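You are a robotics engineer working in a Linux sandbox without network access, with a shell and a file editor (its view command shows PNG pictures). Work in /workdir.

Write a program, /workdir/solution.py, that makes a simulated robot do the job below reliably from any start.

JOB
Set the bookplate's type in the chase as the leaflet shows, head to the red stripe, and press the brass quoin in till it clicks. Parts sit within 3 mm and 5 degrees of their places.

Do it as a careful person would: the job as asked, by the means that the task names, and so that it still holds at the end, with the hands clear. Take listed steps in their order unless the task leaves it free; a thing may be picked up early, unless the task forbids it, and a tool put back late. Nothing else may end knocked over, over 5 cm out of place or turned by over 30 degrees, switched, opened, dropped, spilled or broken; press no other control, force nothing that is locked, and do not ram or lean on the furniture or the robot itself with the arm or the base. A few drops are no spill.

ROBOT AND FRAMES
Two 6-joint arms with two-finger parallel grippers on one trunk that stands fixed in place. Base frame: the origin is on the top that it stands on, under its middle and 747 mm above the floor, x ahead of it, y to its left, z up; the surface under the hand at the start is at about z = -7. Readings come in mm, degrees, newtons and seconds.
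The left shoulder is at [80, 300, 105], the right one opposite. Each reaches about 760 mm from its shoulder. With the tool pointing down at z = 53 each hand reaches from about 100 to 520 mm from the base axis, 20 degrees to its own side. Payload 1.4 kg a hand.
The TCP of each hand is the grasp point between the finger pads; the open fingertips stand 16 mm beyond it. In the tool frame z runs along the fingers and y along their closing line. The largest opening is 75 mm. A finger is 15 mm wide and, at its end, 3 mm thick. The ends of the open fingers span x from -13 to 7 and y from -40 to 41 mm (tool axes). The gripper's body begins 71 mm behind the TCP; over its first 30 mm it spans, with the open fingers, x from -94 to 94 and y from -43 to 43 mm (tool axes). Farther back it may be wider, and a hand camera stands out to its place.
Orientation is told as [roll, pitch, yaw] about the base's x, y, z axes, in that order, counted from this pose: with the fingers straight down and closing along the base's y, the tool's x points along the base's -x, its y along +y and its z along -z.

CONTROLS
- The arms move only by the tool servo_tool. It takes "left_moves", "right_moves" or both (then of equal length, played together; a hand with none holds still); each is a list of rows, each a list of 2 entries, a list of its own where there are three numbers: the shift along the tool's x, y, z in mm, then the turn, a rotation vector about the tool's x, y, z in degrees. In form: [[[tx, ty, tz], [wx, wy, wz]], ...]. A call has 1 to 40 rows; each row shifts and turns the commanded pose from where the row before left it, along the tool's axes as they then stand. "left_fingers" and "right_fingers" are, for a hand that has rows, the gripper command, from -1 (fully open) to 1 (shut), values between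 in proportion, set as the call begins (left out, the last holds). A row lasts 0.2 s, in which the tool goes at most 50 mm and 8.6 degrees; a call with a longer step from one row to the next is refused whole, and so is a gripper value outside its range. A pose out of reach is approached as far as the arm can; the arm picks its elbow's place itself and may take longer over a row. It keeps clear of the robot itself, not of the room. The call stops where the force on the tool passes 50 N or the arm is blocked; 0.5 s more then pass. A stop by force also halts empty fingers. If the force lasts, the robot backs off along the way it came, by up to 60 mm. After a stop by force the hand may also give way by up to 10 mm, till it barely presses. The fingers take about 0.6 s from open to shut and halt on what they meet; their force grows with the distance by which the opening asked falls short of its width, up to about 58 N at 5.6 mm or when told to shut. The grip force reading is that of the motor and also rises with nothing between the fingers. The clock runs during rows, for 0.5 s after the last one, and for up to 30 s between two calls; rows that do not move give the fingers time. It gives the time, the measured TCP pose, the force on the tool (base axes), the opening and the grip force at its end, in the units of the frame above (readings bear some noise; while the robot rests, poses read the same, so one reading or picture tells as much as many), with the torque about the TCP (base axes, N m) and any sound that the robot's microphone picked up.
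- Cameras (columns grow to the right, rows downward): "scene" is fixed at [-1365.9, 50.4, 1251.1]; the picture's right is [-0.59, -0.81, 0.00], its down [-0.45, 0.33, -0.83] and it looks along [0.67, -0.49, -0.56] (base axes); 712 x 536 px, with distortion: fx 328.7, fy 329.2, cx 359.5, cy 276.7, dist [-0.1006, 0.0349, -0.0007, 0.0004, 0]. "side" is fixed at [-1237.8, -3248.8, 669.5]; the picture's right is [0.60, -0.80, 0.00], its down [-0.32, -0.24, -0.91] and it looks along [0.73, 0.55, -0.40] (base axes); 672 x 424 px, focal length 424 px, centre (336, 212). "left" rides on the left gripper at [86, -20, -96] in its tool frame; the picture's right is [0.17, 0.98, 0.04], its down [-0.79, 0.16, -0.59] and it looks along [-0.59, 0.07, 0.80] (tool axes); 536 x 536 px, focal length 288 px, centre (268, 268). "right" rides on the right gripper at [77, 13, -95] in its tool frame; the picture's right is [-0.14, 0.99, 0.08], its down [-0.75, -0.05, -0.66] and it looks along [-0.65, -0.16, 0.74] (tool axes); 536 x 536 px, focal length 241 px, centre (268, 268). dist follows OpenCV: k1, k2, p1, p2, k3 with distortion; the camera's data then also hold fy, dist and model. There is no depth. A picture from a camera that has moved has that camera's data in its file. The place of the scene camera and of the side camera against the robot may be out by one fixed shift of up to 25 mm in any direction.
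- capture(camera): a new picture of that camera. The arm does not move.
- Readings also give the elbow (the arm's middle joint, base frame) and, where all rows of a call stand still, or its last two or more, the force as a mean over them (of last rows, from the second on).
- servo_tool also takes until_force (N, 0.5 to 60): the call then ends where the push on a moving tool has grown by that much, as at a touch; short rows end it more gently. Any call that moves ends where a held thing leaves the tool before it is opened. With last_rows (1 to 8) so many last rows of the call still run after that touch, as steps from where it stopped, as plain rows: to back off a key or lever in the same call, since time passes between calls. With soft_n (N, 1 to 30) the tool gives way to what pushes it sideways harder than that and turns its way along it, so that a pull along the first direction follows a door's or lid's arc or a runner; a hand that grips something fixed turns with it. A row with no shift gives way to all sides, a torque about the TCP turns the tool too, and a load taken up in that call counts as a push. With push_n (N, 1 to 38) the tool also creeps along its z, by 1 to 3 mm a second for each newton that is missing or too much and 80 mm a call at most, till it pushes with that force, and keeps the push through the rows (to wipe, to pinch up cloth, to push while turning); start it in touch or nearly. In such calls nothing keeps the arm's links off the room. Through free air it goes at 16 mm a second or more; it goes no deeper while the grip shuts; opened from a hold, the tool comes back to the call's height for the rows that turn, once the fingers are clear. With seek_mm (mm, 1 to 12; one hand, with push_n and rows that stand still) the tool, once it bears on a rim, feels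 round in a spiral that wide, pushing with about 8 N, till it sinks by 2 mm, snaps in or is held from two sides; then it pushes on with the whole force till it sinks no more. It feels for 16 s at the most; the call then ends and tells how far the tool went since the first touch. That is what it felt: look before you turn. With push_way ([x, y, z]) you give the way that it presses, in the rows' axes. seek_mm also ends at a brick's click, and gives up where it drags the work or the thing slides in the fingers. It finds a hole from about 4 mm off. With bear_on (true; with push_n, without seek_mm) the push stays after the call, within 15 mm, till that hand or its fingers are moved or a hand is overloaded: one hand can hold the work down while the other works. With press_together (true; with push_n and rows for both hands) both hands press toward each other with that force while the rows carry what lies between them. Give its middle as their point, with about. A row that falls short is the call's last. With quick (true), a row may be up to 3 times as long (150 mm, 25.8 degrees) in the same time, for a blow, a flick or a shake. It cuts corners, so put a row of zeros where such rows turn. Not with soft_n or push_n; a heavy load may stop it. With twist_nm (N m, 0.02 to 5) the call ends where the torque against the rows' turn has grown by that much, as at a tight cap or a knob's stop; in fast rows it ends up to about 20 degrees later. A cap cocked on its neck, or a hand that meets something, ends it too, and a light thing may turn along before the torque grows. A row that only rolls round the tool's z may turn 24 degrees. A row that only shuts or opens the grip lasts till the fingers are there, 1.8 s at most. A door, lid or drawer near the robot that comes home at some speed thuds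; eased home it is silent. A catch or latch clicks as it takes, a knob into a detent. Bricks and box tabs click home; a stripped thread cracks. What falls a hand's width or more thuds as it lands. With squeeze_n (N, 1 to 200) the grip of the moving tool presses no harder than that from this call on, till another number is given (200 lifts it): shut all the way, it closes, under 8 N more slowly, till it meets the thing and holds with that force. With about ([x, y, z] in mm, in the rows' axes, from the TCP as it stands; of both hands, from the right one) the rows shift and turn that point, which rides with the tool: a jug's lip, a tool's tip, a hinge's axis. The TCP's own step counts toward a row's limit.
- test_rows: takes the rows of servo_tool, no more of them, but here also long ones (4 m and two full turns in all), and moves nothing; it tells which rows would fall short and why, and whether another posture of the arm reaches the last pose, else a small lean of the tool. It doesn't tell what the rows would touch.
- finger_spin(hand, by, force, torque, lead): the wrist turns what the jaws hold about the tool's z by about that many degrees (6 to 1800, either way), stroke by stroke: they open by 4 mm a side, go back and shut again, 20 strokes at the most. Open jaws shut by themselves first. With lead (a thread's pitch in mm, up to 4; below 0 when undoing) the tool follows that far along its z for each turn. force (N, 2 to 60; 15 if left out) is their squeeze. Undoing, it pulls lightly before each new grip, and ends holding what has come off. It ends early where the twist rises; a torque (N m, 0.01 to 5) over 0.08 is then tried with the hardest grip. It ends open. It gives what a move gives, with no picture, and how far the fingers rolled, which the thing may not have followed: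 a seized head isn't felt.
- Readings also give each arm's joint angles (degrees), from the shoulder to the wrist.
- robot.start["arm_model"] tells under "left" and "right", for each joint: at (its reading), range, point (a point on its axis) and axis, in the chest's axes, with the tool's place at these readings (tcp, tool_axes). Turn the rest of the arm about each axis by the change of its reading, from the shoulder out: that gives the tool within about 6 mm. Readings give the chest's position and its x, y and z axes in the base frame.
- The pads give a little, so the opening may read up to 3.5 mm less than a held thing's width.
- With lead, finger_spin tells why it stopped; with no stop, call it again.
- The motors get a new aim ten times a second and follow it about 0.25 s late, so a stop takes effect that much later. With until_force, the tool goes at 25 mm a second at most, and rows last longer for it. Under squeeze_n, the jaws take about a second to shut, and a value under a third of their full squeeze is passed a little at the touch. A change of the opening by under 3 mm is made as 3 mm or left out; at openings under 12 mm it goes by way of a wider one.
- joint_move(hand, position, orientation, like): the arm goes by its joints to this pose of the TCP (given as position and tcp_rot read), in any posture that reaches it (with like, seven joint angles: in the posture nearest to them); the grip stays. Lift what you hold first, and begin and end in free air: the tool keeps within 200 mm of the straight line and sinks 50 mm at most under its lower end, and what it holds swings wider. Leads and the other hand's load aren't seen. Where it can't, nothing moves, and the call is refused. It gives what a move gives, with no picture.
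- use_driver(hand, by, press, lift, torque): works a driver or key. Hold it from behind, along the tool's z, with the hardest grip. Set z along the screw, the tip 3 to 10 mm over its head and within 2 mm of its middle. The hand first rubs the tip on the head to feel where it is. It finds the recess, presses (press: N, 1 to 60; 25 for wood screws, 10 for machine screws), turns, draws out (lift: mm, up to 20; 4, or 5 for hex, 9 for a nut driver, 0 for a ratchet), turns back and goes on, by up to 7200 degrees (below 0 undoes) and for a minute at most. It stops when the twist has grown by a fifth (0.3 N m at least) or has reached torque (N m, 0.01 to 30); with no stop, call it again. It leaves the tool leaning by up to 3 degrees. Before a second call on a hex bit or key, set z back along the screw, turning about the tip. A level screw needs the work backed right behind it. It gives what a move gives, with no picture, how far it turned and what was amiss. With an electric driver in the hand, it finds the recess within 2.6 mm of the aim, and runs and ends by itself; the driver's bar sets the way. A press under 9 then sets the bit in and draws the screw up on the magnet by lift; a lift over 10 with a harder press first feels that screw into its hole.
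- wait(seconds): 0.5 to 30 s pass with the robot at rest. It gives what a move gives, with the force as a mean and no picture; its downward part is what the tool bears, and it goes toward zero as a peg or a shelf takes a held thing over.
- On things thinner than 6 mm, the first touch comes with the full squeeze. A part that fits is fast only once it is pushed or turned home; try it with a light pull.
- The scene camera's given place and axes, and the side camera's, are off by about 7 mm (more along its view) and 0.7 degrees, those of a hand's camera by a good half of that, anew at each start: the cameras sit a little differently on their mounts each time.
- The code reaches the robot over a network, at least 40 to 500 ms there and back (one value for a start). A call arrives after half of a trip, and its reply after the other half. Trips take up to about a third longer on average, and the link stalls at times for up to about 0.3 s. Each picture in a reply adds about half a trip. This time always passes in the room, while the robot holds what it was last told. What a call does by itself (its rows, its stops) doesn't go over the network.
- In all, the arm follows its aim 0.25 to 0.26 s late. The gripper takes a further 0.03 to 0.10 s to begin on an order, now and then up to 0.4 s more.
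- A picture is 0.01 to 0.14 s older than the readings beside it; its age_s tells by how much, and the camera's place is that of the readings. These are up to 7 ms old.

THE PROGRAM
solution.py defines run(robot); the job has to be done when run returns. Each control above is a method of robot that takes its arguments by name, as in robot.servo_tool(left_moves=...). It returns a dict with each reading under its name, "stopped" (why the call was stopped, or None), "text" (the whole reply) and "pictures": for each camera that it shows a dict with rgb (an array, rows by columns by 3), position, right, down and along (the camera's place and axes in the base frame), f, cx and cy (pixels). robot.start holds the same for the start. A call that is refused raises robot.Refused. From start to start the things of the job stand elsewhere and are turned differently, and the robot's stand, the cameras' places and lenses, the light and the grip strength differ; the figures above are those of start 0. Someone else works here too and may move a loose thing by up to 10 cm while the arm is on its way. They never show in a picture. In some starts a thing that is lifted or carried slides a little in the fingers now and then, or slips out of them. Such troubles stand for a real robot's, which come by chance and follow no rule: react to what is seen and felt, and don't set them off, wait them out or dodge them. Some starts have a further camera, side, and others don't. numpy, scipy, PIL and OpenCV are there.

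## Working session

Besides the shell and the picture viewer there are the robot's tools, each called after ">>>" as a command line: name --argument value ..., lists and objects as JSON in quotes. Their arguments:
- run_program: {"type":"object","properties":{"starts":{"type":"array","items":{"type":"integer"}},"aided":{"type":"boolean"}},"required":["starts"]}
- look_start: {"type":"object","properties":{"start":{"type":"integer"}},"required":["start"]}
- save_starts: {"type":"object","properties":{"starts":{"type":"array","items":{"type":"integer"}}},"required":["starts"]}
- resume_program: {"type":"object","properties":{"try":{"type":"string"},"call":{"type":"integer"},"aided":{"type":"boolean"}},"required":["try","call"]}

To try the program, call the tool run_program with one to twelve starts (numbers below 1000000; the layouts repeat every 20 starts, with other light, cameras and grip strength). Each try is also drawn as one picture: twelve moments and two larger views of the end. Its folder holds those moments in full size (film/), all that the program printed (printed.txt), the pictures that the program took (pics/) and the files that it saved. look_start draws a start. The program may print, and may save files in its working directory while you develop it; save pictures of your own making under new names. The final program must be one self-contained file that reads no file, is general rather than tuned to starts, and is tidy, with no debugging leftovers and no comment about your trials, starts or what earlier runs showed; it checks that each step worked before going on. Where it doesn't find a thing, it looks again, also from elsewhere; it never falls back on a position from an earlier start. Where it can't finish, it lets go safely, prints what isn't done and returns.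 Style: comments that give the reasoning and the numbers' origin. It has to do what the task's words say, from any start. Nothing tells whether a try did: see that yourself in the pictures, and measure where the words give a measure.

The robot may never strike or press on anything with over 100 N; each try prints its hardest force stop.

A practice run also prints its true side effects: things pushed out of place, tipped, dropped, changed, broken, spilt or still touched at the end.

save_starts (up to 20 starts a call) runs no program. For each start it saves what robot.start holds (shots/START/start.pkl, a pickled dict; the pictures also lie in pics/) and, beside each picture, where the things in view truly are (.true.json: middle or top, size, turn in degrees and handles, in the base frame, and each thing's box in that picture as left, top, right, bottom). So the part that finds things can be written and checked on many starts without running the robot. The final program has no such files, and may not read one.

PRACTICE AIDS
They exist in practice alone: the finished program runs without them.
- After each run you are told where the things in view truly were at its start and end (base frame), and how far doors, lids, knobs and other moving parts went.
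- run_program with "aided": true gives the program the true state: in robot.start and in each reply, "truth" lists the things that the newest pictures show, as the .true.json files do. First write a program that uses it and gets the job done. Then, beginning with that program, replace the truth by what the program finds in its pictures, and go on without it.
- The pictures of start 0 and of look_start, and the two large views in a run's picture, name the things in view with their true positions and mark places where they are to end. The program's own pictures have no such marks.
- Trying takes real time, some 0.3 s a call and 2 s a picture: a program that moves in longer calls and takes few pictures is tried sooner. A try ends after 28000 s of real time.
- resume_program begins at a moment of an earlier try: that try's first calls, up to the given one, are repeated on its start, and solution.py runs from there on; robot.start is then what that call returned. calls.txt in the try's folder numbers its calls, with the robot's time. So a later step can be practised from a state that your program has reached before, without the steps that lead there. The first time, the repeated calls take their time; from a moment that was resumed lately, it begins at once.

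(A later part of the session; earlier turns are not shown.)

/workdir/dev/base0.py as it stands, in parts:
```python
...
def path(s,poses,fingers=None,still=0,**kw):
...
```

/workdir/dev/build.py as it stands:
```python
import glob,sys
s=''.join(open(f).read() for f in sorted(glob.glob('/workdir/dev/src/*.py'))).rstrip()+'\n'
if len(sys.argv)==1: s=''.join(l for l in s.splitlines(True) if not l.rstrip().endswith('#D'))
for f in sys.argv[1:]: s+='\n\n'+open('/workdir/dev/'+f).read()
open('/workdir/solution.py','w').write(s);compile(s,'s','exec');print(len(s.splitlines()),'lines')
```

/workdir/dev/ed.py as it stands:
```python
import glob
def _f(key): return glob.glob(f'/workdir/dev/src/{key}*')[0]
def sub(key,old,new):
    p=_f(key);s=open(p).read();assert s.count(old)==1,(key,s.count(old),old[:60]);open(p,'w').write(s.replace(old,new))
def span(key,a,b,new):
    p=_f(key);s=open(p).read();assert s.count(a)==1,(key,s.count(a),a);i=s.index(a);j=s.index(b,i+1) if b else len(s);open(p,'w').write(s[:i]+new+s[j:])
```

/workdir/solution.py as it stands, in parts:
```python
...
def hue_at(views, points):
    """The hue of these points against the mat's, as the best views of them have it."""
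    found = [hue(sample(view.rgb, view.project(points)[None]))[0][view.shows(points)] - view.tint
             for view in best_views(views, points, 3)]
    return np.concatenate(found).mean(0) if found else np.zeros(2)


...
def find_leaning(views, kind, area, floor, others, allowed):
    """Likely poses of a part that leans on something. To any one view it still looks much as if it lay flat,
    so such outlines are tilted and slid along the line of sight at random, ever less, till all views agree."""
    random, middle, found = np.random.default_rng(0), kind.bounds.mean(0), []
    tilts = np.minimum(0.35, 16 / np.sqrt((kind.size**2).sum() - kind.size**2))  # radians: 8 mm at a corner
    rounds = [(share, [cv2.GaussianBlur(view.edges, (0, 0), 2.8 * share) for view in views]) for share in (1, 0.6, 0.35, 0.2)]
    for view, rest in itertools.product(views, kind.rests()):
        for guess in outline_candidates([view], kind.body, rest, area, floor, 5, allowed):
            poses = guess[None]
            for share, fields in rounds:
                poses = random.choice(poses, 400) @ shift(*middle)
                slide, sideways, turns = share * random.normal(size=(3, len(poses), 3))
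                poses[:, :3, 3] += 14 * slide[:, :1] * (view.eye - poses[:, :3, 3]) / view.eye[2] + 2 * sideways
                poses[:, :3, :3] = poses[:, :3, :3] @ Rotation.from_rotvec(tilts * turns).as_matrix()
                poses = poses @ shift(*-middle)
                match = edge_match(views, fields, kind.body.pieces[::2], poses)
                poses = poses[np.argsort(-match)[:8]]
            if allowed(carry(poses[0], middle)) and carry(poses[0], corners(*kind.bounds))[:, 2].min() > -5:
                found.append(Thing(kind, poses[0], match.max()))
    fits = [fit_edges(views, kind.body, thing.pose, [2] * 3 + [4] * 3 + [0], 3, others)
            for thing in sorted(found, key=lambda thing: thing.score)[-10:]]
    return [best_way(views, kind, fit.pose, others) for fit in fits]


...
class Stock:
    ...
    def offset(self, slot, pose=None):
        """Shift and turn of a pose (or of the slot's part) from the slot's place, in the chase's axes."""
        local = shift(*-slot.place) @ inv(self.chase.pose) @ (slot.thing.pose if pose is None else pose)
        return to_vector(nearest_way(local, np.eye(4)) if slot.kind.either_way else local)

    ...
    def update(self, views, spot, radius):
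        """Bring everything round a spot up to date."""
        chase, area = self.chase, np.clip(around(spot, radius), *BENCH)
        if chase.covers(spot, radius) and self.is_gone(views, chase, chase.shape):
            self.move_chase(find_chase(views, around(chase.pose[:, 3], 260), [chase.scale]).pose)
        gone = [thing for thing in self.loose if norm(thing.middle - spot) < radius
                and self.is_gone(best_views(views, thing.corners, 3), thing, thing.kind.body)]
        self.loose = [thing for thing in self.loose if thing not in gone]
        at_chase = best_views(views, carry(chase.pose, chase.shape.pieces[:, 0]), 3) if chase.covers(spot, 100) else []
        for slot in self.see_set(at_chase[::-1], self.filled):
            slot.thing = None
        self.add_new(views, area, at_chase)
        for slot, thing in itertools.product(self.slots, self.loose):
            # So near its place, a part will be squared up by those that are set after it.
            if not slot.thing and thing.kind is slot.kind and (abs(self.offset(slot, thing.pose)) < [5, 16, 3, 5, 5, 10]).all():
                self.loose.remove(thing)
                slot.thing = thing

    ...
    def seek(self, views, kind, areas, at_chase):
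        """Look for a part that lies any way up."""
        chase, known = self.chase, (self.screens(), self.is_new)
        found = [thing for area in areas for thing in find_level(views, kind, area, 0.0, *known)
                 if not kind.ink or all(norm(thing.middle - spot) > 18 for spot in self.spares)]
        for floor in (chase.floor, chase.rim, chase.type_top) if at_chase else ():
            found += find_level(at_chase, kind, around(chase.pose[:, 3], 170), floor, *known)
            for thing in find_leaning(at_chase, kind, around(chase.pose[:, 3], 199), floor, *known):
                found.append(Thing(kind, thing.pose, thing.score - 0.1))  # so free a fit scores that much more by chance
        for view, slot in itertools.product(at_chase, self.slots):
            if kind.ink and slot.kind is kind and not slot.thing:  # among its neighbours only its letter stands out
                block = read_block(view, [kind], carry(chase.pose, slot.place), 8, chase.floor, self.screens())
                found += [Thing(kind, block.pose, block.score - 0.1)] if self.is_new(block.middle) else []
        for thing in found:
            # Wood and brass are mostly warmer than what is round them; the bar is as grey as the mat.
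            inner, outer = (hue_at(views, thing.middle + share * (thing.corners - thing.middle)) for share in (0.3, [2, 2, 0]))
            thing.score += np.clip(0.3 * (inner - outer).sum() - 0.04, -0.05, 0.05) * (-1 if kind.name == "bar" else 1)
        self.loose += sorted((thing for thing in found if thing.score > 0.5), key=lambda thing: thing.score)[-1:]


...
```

```bash
cd /workdir && sed -n 1680,1950p solution.py
```

```text
def lean_price(kind, poses):
    """For each degree by which a part leans when it is let go. Up to 15 it settles by itself, unless it is tall."""
    return np.where(abs(poses[:, 2, :3]) @ kind.size < 50, 0.04, 100)


def about_pad(lean):
    return shift(*PAD) @ lean @ shift(*-PAD)


def far_edge(z):
    """Tool x of the fingers' sloping edge, as found by touch. Their other edge is straight, at 7.5."""
    return -6.5 - 0.63 * (TIP - z)


def hand_points(opening):
    """Points on the hand's skin: those of the fingers, and those of body, camera and wrist."""
    slices = ((16, 2.8), (10, 3.8), (3, 5), (-5, 6.4), (-15, 8.7), (-32, 16))
    finger = [(x, y, z) for z, back in slices for x in np.linspace(far_edge(z), 7.5, 4) for y in (0, back)]
    hip = list(itertools.product((-58, -25, 8), [25], [-54]))
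    bulk = [*on_finger(hip, 1, opening), *on_finger(hip, -1, opening), (-80, 0, -62),
            *itertools.product((-94, -60, -25, 9), (-46, 0, 46), (-70, -100)),
            *itertools.product((50, 78, 106), (-40, 0, 40), (-84, -125)),
            *itertools.product((-76, -12), (-28, 28), (-140, -190))]
    return np.r_[on_finger(finger, 1, opening), on_finger(finger, -1, opening)], np.array(bulk, float)


def own_gap(arm, frames, points):
    """For each posture: how far the hand is from where the robot halts it for meeting its own upper arm,
    foot or column. The margins are fitted to the answers of test_rows, and good to about 10 mm."""
    foot = foot_of(arm.side) * [1, 1, 0]
    shoulder, elbow = (frame[:, None, :3, 3] - foot for frame in frames[:2])
    hand = carry_each(frames[-1], np.r_[points[points[:, 0] < 40], [arm.mount[:3, 3]]]) - foot  # the camera last
    along = np.clip(((hand - shoulder) * (elbow - shoulder)).sum(2, keepdims=True) / UPPER_ARM**2, 0, 1)
    return np.min([norm(hand - shoulder - along * (elbow - shoulder)).min(1) - 47,
                   norm(hand - np.clip(hand, *centred(28, 182, 35))).min(1) - 26,
                   norm(hand - np.clip(hand, 0, [0, 0, 105]))[:, -1] - 78], axis=0)


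class Grip:
    """A way to hold a part: the tool's pose in the part's axes, and the width between the fingers."""

    def __init__(self, point, beyond, axis, flip, tilt, width, for_setting=False):
        across = [turn(2, 90), turn(2, 0), turn(0, 90)][axis]
        self.pose = shift(*point) @ across @ TOOL_DOWN @ turn(2, flip) @ turn(1, tilt) @ shift(*[0, 0, beyond] - PAD)
        self.width, self.for_setting = width, for_setting


@functools.cache
def grips_for(kind):
    """In the chase a part is held by its head and foot faces, high up, where the fingers need
    least room beside it. Only to be shifted or turned on the mat, it is held round its middle."""
    low, high = kind.handle
    depth = {"reglet": 9.0, "bar": 7.5, "L": 8.0, "quoin": high[2] - low[2] - 2}.get(kind.name, 11.0)
    outline = [(x, 0, z) for z in np.arange(-10, TIP + 1) for x in (far_edge(z), 0, 7.5)]
    grips = []
    for flip, tilt in itertools.product((0, 180), range(-16, 17, 8) if kind.name == "quoin" else range(-24, 25, 8)):
        corner = 0 if kind.ink else 7.5 * abs(np.sin(np.radians(tilt)))
        grip = Grip([0, 0, high[2] - depth + corner], 0, 1, flip, tilt, high[1] - low[1], for_setting=True)
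        if kind.ink:  # lines are set from left to right, so the fingers must not stand out to the left
            points = carry(grip.pose, outline)
            grip.pose = shift(max(0, low[0] + 1 - points[points[:, 2] < high[2] + 1, 0].min())) @ grip.pose
        grips.append(grip)
    for axis, flip, tilt in itertools.product(range(3), (0, 180), np.arange(-180, 180, 7.5)):
        low, high = kind.bounds if axis == 2 else kind.handle
        by_tab = kind.name == "quoin" and axis < 2
        beyond = 2 if by_tab else 4 * abs(np.cos(np.radians(2 * tilt)))  # aslant, a finger's corner reaches deeper
        grip, off_body = Grip((low + high) / 2, beyond, axis, flip, tilt, high[axis] - low[axis]), 0
        if by_tab:  # the fingers keep 2 mm from the quoin's body, and about half of the tab between them
            points = carry(grip.pose, outline)
            off_body = max(0, low[2] + 2 - points[(abs(points[:, :2]) < kind.size[:2] / 2 + 1).all(1), 2].min())
            grip.pose = shift(z=off_body) @ grip.pose
        if grip.width < 60 and off_body < 10:
            grips.append(grip)
    return grips


def pushing_turns(rolls):
    """Tool poses, about the ends of the shut fingers, for a push along y. With a roll over 10 degrees
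    the ends touch first, since a finger's back slopes by that much."""
    return np.array([turn(0, roll) @ TOOL_DOWN @ turn(2, flip) @ turn(1, tilt) @ shift(*-PAD)
                     for roll in rolls for flip in (0, 180) for tilt in (0, -10, 10, -20, 20)])


class Planner:
    """Prices hand poses among the things as they now lie. A price of 1 is about one more grip."""

    STEP = 2.0

    def __init__(self, arms, room, stock, shunned, but=None):
        self.arms, self.room, self.shunned = arms, room, shunned
        solids = [(thing.corners, 3) for thing in stock.lying if thing is not but]
        solids += [(carry(stock.chase.pose, corners(*box)), 3) for box in stock.chase.shape.boxes]
        solids += [([[*spot[:2], 37]], 20) for spot in stock.lumps]
        # The foot of the robot's own mast, and each arm's plate and column, as the pictures show them.
        solids += [([[0, 0, 30]], 62)]
        for arm in arms:
            foot = (foot_of(arm.side) + arm.model.values[:3]) * [1, 1, 0]
            solids += [(foot + corners(*FOOT_PLATE), 3), ([foot + [0, 0, 150]], 60)]
        self.heights, leaflet = {}, room.leaflet.height_at(level_grid(ROOM, self.STEP, 0), margin=6)
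        for arm, other in zip(arms, arms[::-1]):
            parked = carry(other.model.pose(other.mirrored(PARKED)), hand_points(FULL_OPENING)[1])
            self.heights[arm] = self.height_map(leaflet, solids + [(np.r_[parked, [foot_of(other.side)]], 50)])

    def height_map(self, ground, solids):
        table = np.zeros(ground.shape, np.float32)
        for points, margin in sorted(solids, key=lambda solid: np.max(solid[0], axis=0)[2]):
            points = np.array(points, float)
            hull = cv2.convexHull(np.int32((points[:, 1::-1] - ROOM[0, ::-1]) / self.STEP * 16))
            cv2.fillConvexPoly(table, hull, points[:, 2].max(), shift=4)
            cv2.polylines(table, [hull], True, points[:, 2].max(), round(2 * margin / self.STEP) - 1, shift=4)
        return np.maximum(table, ground)

    def skin(self, arm, poses, joints, fingers, bulk):
        """For each pose: the fingers' least gap to what is known, that of the rest of the hand and
        the forearm, and the price of the doubt that they are in."""
        frames, hand = link_poses(arm.side, joints), np.r_[fingers, bulk]
        elbow, pitch = (frame[:, None, :3, 3] for frame in frames[1:3])
        forearm = pitch + (elbow - pitch) * np.linspace(-0.12, 0.5, 6)[:, None] - [0, 0, 35]
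        points = np.concatenate([carry_each(poses, hand), forearm, carry_each(frames[2], WRIST_MOTOR)], 1)
        gaps = points[..., 2] - self.heights[arm][cells_of(points, self.heights[arm], self.STEP)]
        doubt = self.room.doubt[cells_of(points, self.room.doubt, Room.STEP)]
        own = np.minimum(own_gap(arm, frames, hand), norm(points[..., :2]).min(1) - 50)  # the mast stands on the origin
        return (gaps[:, :len(fingers)].min(1), np.minimum(gaps[:, len(fingers):].min(1), own + 20),
                5 * doubt.max(1) + 10 * doubt.mean(1) + np.interp(own, [-4, 12], [3, 0]))

    def price(self, arm, poses, opening, in_chase=False):
        """The price of working at each of these poses, coming from above; infinite where it cannot be done."""
        shape, poses = poses.shape[:-2], poses.reshape(-1, 4, 4)
        prices = np.full(len(poses), np.inf)
        index = np.nonzero(poses[:, 2, 2] < -0.55)[0]
        joints = arm.model.posture(poses[index])
        room = np.minimum(joint_room(joints), joint_room(inverse(arm.side, shift(z=HOVER) @ forward(arm.side, joints))))
        index, joints, room = index[room > 4], joints[room > 4], room[room > 4]
        finger_gap, bulk_gap, doubt = self.skin(arm, poses[index], joints, *hand_points(opening))
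        lean = np.degrees(np.arccos(np.minimum(-poses[index, 2, 2], 1)))
        price = doubt + (lean / (30 if in_chase else 50)) ** 2 + (5 / room) ** 2 + np.exp(-np.maximum(bulk_gap, 0) / 8)
        for pose in self.shunned:  # within about 25 mm and 25 degrees of what went wrong before
            price += 1.5 * np.exp(-(((poses[index] - pose) / [0.6, 0.6, 0.6, 25]) ** 2).sum((1, 2)))
        prices[index] = np.where((in_chase | (finger_gap > 2)) & (bulk_gap > 4), price, np.inf)
        return prices.reshape(shape)

    def grip_prices(self, poses, grips, lean=np.eye(4), spare=SPARE, in_chase=False):
        """Prices by pose of the part, arm and grip. The tool is turned by `lean` about the fingers' ends."""
        widths = np.array([grip.width for grip in grips])
        tools = np.array(poses)[:, None] @ np.array([grip.pose @ about_pad(lean) for grip in grips])
        prices = np.zeros((len(poses), len(self.arms), len(grips)))
        for (i, arm), width in itertools.product(enumerate(self.arms), set(widths)):
            prices[:, i, widths == width] = self.price(arm, tools[:, widths == width], width + spare, in_chase)
        return prices

    def stops(self, kind, rests):
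        """Poses for a part on the open mat, at places well apart that have room for it and the fingers."""
        heights = np.maximum(*self.heights.values())
        free = self.room.open_mat & (heights[cells_of(self.room.spots, heights, self.STEP)] == 0)
        space = ndimage.distance_transform_edt(free) * Room.STEP
        left, spots = space.copy(), []
        while left.max() > 35 and len(spots) < 18:
            spots.append(self.room.spots[np.unravel_index(left.argmax(), left.shape)])
            left[norm(self.room.spots - spots[-1]) < 80] = 0
        poses = [flat(*spot, yaw) @ rest for rest in rests for spot in spots for yaw in range(0, 360, 30)]
        poses = [pose for pose in poses if space[cells_of(carry(pose, kind.body.pieces[:, 0]), space, Room.STEP)].min() > 18]
        if not poses:
            raise NoWay(f"the mat has no room for the {kind.name}")
        return np.array(poses)

    def shoves(self, thing):
        """Steps that shove a part about 60 mm along one of its own axes, over open mat."""
        level = min(thing.pose[:3, :2].T, key=lambda axis: abs(axis[2]))
        for yaw in np.degrees(np.arctan2(level[1], level[0])) + np.arange(0, 360, 90):
            frame = flat(*thing.middle[:2], 0, yaw)
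            way, points = 70 * frame[:3, 1], carry(inv(frame), thing.corners)
            swept = thing.corners + np.linspace(0.2, 1, 12)[:, None, None] * way
            tools = []
            for tool in pushing_turns((13, -15, -30, -42)):
                fingers = carry(tool, hand_points(0)[0])
                lift = 3 - fingers[:, 2].min()
                ahead = fingers[fingers[:, 2] + lift < points[:, 2].max() + 4, 1].max()
                tools.append(frame @ shift(0, points[:, 1].min() - ahead - 7, lift) @ tool)
            for arm, heights in self.heights.items():
                if not heights[cells_of(swept, heights, self.STEP)].any():
                    prices = np.maximum(*(self.price(arm, shift(*move) @ tools, 0) for move in (0 * way, way)))
                    hold = inv(thing.pose) @ tools[prices.argmin()]
                    yield Step(thing, arm, hold, 0, 0, shift(*way) @ thing.pose, prices.min())

    def ways_on(self, thing, last_prices):
        """Stops on the mat at which a part could be put down, turned or stood up, and taken anew; and by
        stop, arm and grip, the price from putting it down there to the end."""
        grips, rests = grips_for(thing.kind), thing.kind.stands()[:1 if thing.pose[2, 2] > 0.9 else None]
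        stops = self.stops(thing.kind, rests)
        takes = puts = self.grip_prices(stops, grips)
        for lean in (-15, 15) if len(rests) > 1 else ():
            extra = abs(lean) * lean_price(thing.kind, stops)[:, None, None]
            puts = np.minimum(puts, self.grip_prices(stops, grips, turn(1, lean)) + extra)
        onward = last_prices
        for _ in range(3):
            prices = puts + 1 + (takes + onward).min((1, 2), keepdims=True)
            onward = np.minimum(last_prices, prices.min(0))
        return stops, prices

    def next_step(self, thing, goals, by_mat):
        """The first step of the cheapest way to get a part, in one grip, through its goal poses:
        directly or by way of the mat."""
        kind, grips = thing.kind, grips_for(thing.kind)
        for_setting = np.array([grip.for_setting for grip in grips])
        # At a pinch a part is taken higher up, with the tool rolled a little, or with the fingers barely open
        # (priced as tighter still, which uses up the margin round things); but only to be put down again.
        most = 0 if kind.name == "quoin" else np.ptp(thing.corners[:, 2]) / 2 - 1.5
        ways = [(pose, min(lift, most), *way) for pose in [thing.pose, thing.pose @ turn(2, 180)][:1 + kind.either_way]
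                for lift, *way in ((0, 0, SPARE, 0), (4, 0, SPARE, 0.5), (4, -12, SPARE, 1.5), (4, 12, SPARE, 1.5),
                                   (0, 0, 2, 2), (7, 0, 2, 3), (6, -24, SPARE, 4), (6, 24, SPARE, 4))]
        takes = np.array([self.grip_prices([raised(pose, lift)], grips, turn(0, roll), spare)[0]
                          + np.where(for_setting & (extra > 0), np.inf, extra) for pose, lift, roll, spare, extra in ways])
        if takes.min() > 4:  # too far, or hemmed in
            shoves = [(step.price + self.grip_prices([step.stop], grips).min() + 3, step) for step in self.shoves(thing)]
            price, step = min(shoves, key=lambda pair: pair[0], default=(np.inf, None))
            if price < takes.min():
                return step
        stops = [None]
        ends = np.where(for_setting, self.grip_prices(goals, grips, in_chase=True).max(0, keepdims=True), np.inf)
        if by_mat or (takes.min(0) + ends).min() > 1.2:
            poses, prices = self.ways_on(thing, ends[0])
            stops, ends = [None, *poses], np.r_[ends + (np.inf if by_mat else 0), prices]
        totals = takes.min(0) + ends
        s, a, g = cheapest(totals, f"take the {kind.name}", thing.middle)
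        thing.pose, lift, roll, spare, _ = ways[takes[:, a, g].argmin()]
        hold = inv(thing.pose) @ raised(thing.pose, lift) @ grips[g].pose @ about_pad(turn(0, roll))
        width = grips[g].width
        return Step(thing, self.arms[a], hold, width, width + max(spare, 7), stops[s], takes[:, a, g].min())

    def route(self, arm, goal, opening, load):
        """Postures from here to a goal posture, over or round what is in the way. `load` is points on the held
        part, in the tool's axes. The moving arm sags and cuts corners, so it arches up where it can."""
        fingers, bulk = hand_points(opening)
        fingers = np.r_[fingers, load]

        def leg(a, b, arch):
            joints = np.linspace(a, b, 2 + int(max(abs(b - a) / [4, 5, 5, 8, 8, 12])))
            poses, true = forward(arm.side, joints), arm.model.pose(joints)
            lowest = (true[:, 2, :3] @ fingers.T).min(1) + true[:, 2, 3]
            even = np.linspace(lowest[0], lowest[-1], len(poses))
            ramp = 0.7 * norm(poses[:, None, :2, 3] - poses[[0, -1], :2, 3]).min(1)
            poses[:, 2, 3] += np.maximum(np.clip(arch, even, even + ramp) - lowest, 0)
            return inverse(arm.side, poses)[1:]

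        def price(joints):
            finger_gap, bulk_gap, doubt = self.skin(arm, arm.model.pose(joints), joints, fingers, bulk)
            gap = np.minimum(finger_gap, bulk_gap)
            faults = (gap < 0) | (joint_room(joints) < -1.5)
            return (0.04 + doubt + 3 * np.exp(-np.maximum(gap, 0) / 10) + 1e3 * faults).sum()

        start = inverse(arm.side, arm.aim)
        ends = np.array([start, (start + goal) / 2, goal])
        ways = [[start, goal]] + [[start, np.r_[ends[1, 0], end[1:]], goal] for end in (start, goal)]
        for reach, height in ((220, 100), (330, 100), (260, 170)):
            level = inverse(arm.side, shift(*foot_of(arm.side)[:2] + [reach, 0], height) @ turn(1, -10) @ TOOL_DOWN)[1:5]
            stops = [np.r_[swing, level, spin] for swing in (*ends[:, 0], ends[1, 0] / 2) for spin in ends[:, 5]]
            ways += [[start, stop, goal] for stop in stops] + [[start, stops[0], stops[8], goal]]
        best = min((np.concatenate([leg(a, b, arch) for a, b in itertools.pairwise(way)])
                    for way in ways for arch in (0, HOVER + 30)), key=price)
        if price(best) > 1e3:
            raise NoWay(f"no free way was found for the {arm.side} arm")
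        return best


# ======================================================================================
# Looking about, taking parts and putting them down
# ======================================================================================

# Postures of the left arm (mirrored for the right) from which its camera sees its half of the
# mat. The hand stays high and near its own foot, where nothing tall stands.
```

```bash
cd /workdir && cat > /tmp/e2.py <<'EOF'
import sys; sys.path.insert(0,'/workdir/dev')
from ed import *
sub('70','''    rounds = [(share, [cv2.GaussianBlur(view.edges, (0, 0), 2.8 * share) for view in views]) for share in (1, 0.6, 0.35, 0.2)]
''','''    rounds = [(share, [cv2.GaussianBlur(view.edges, (0, 0), 2.8 * share) for view in views])
              for share in (1, 0.6, 0.35, 0.2)]
''')
sub('75','''            if not slot.thing and thing.kind is slot.kind and (abs(self.offset(slot, thing.pose)) < [5, 16, 3, 5, 5, 10]).all():
''','''            wanted = not slot.thing and thing.kind is slot.kind
            if wanted and (abs(self.offset(slot, thing.pose)) < [5, 16, 3, 5, 5, 10]).all():
''')
sub('75','''            inner, outer = (hue_at(views, thing.middle + share * (thing.corners - thing.middle)) for share in (0.3, [2, 2, 0]))
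''','''            outward = thing.corners - thing.middle
            inner, outer = (hue_at(views, thing.middle + share * outward) for share in (0.3, [2, 2, 0]))
''')
EOF
python3 /tmp/e2.py && python3 dev/build.py && awk 'length>125{print FILENAME": "FNR": "length}' solution.py; cp solution.py dev/final_a.py
```

```text
2411 lines
```

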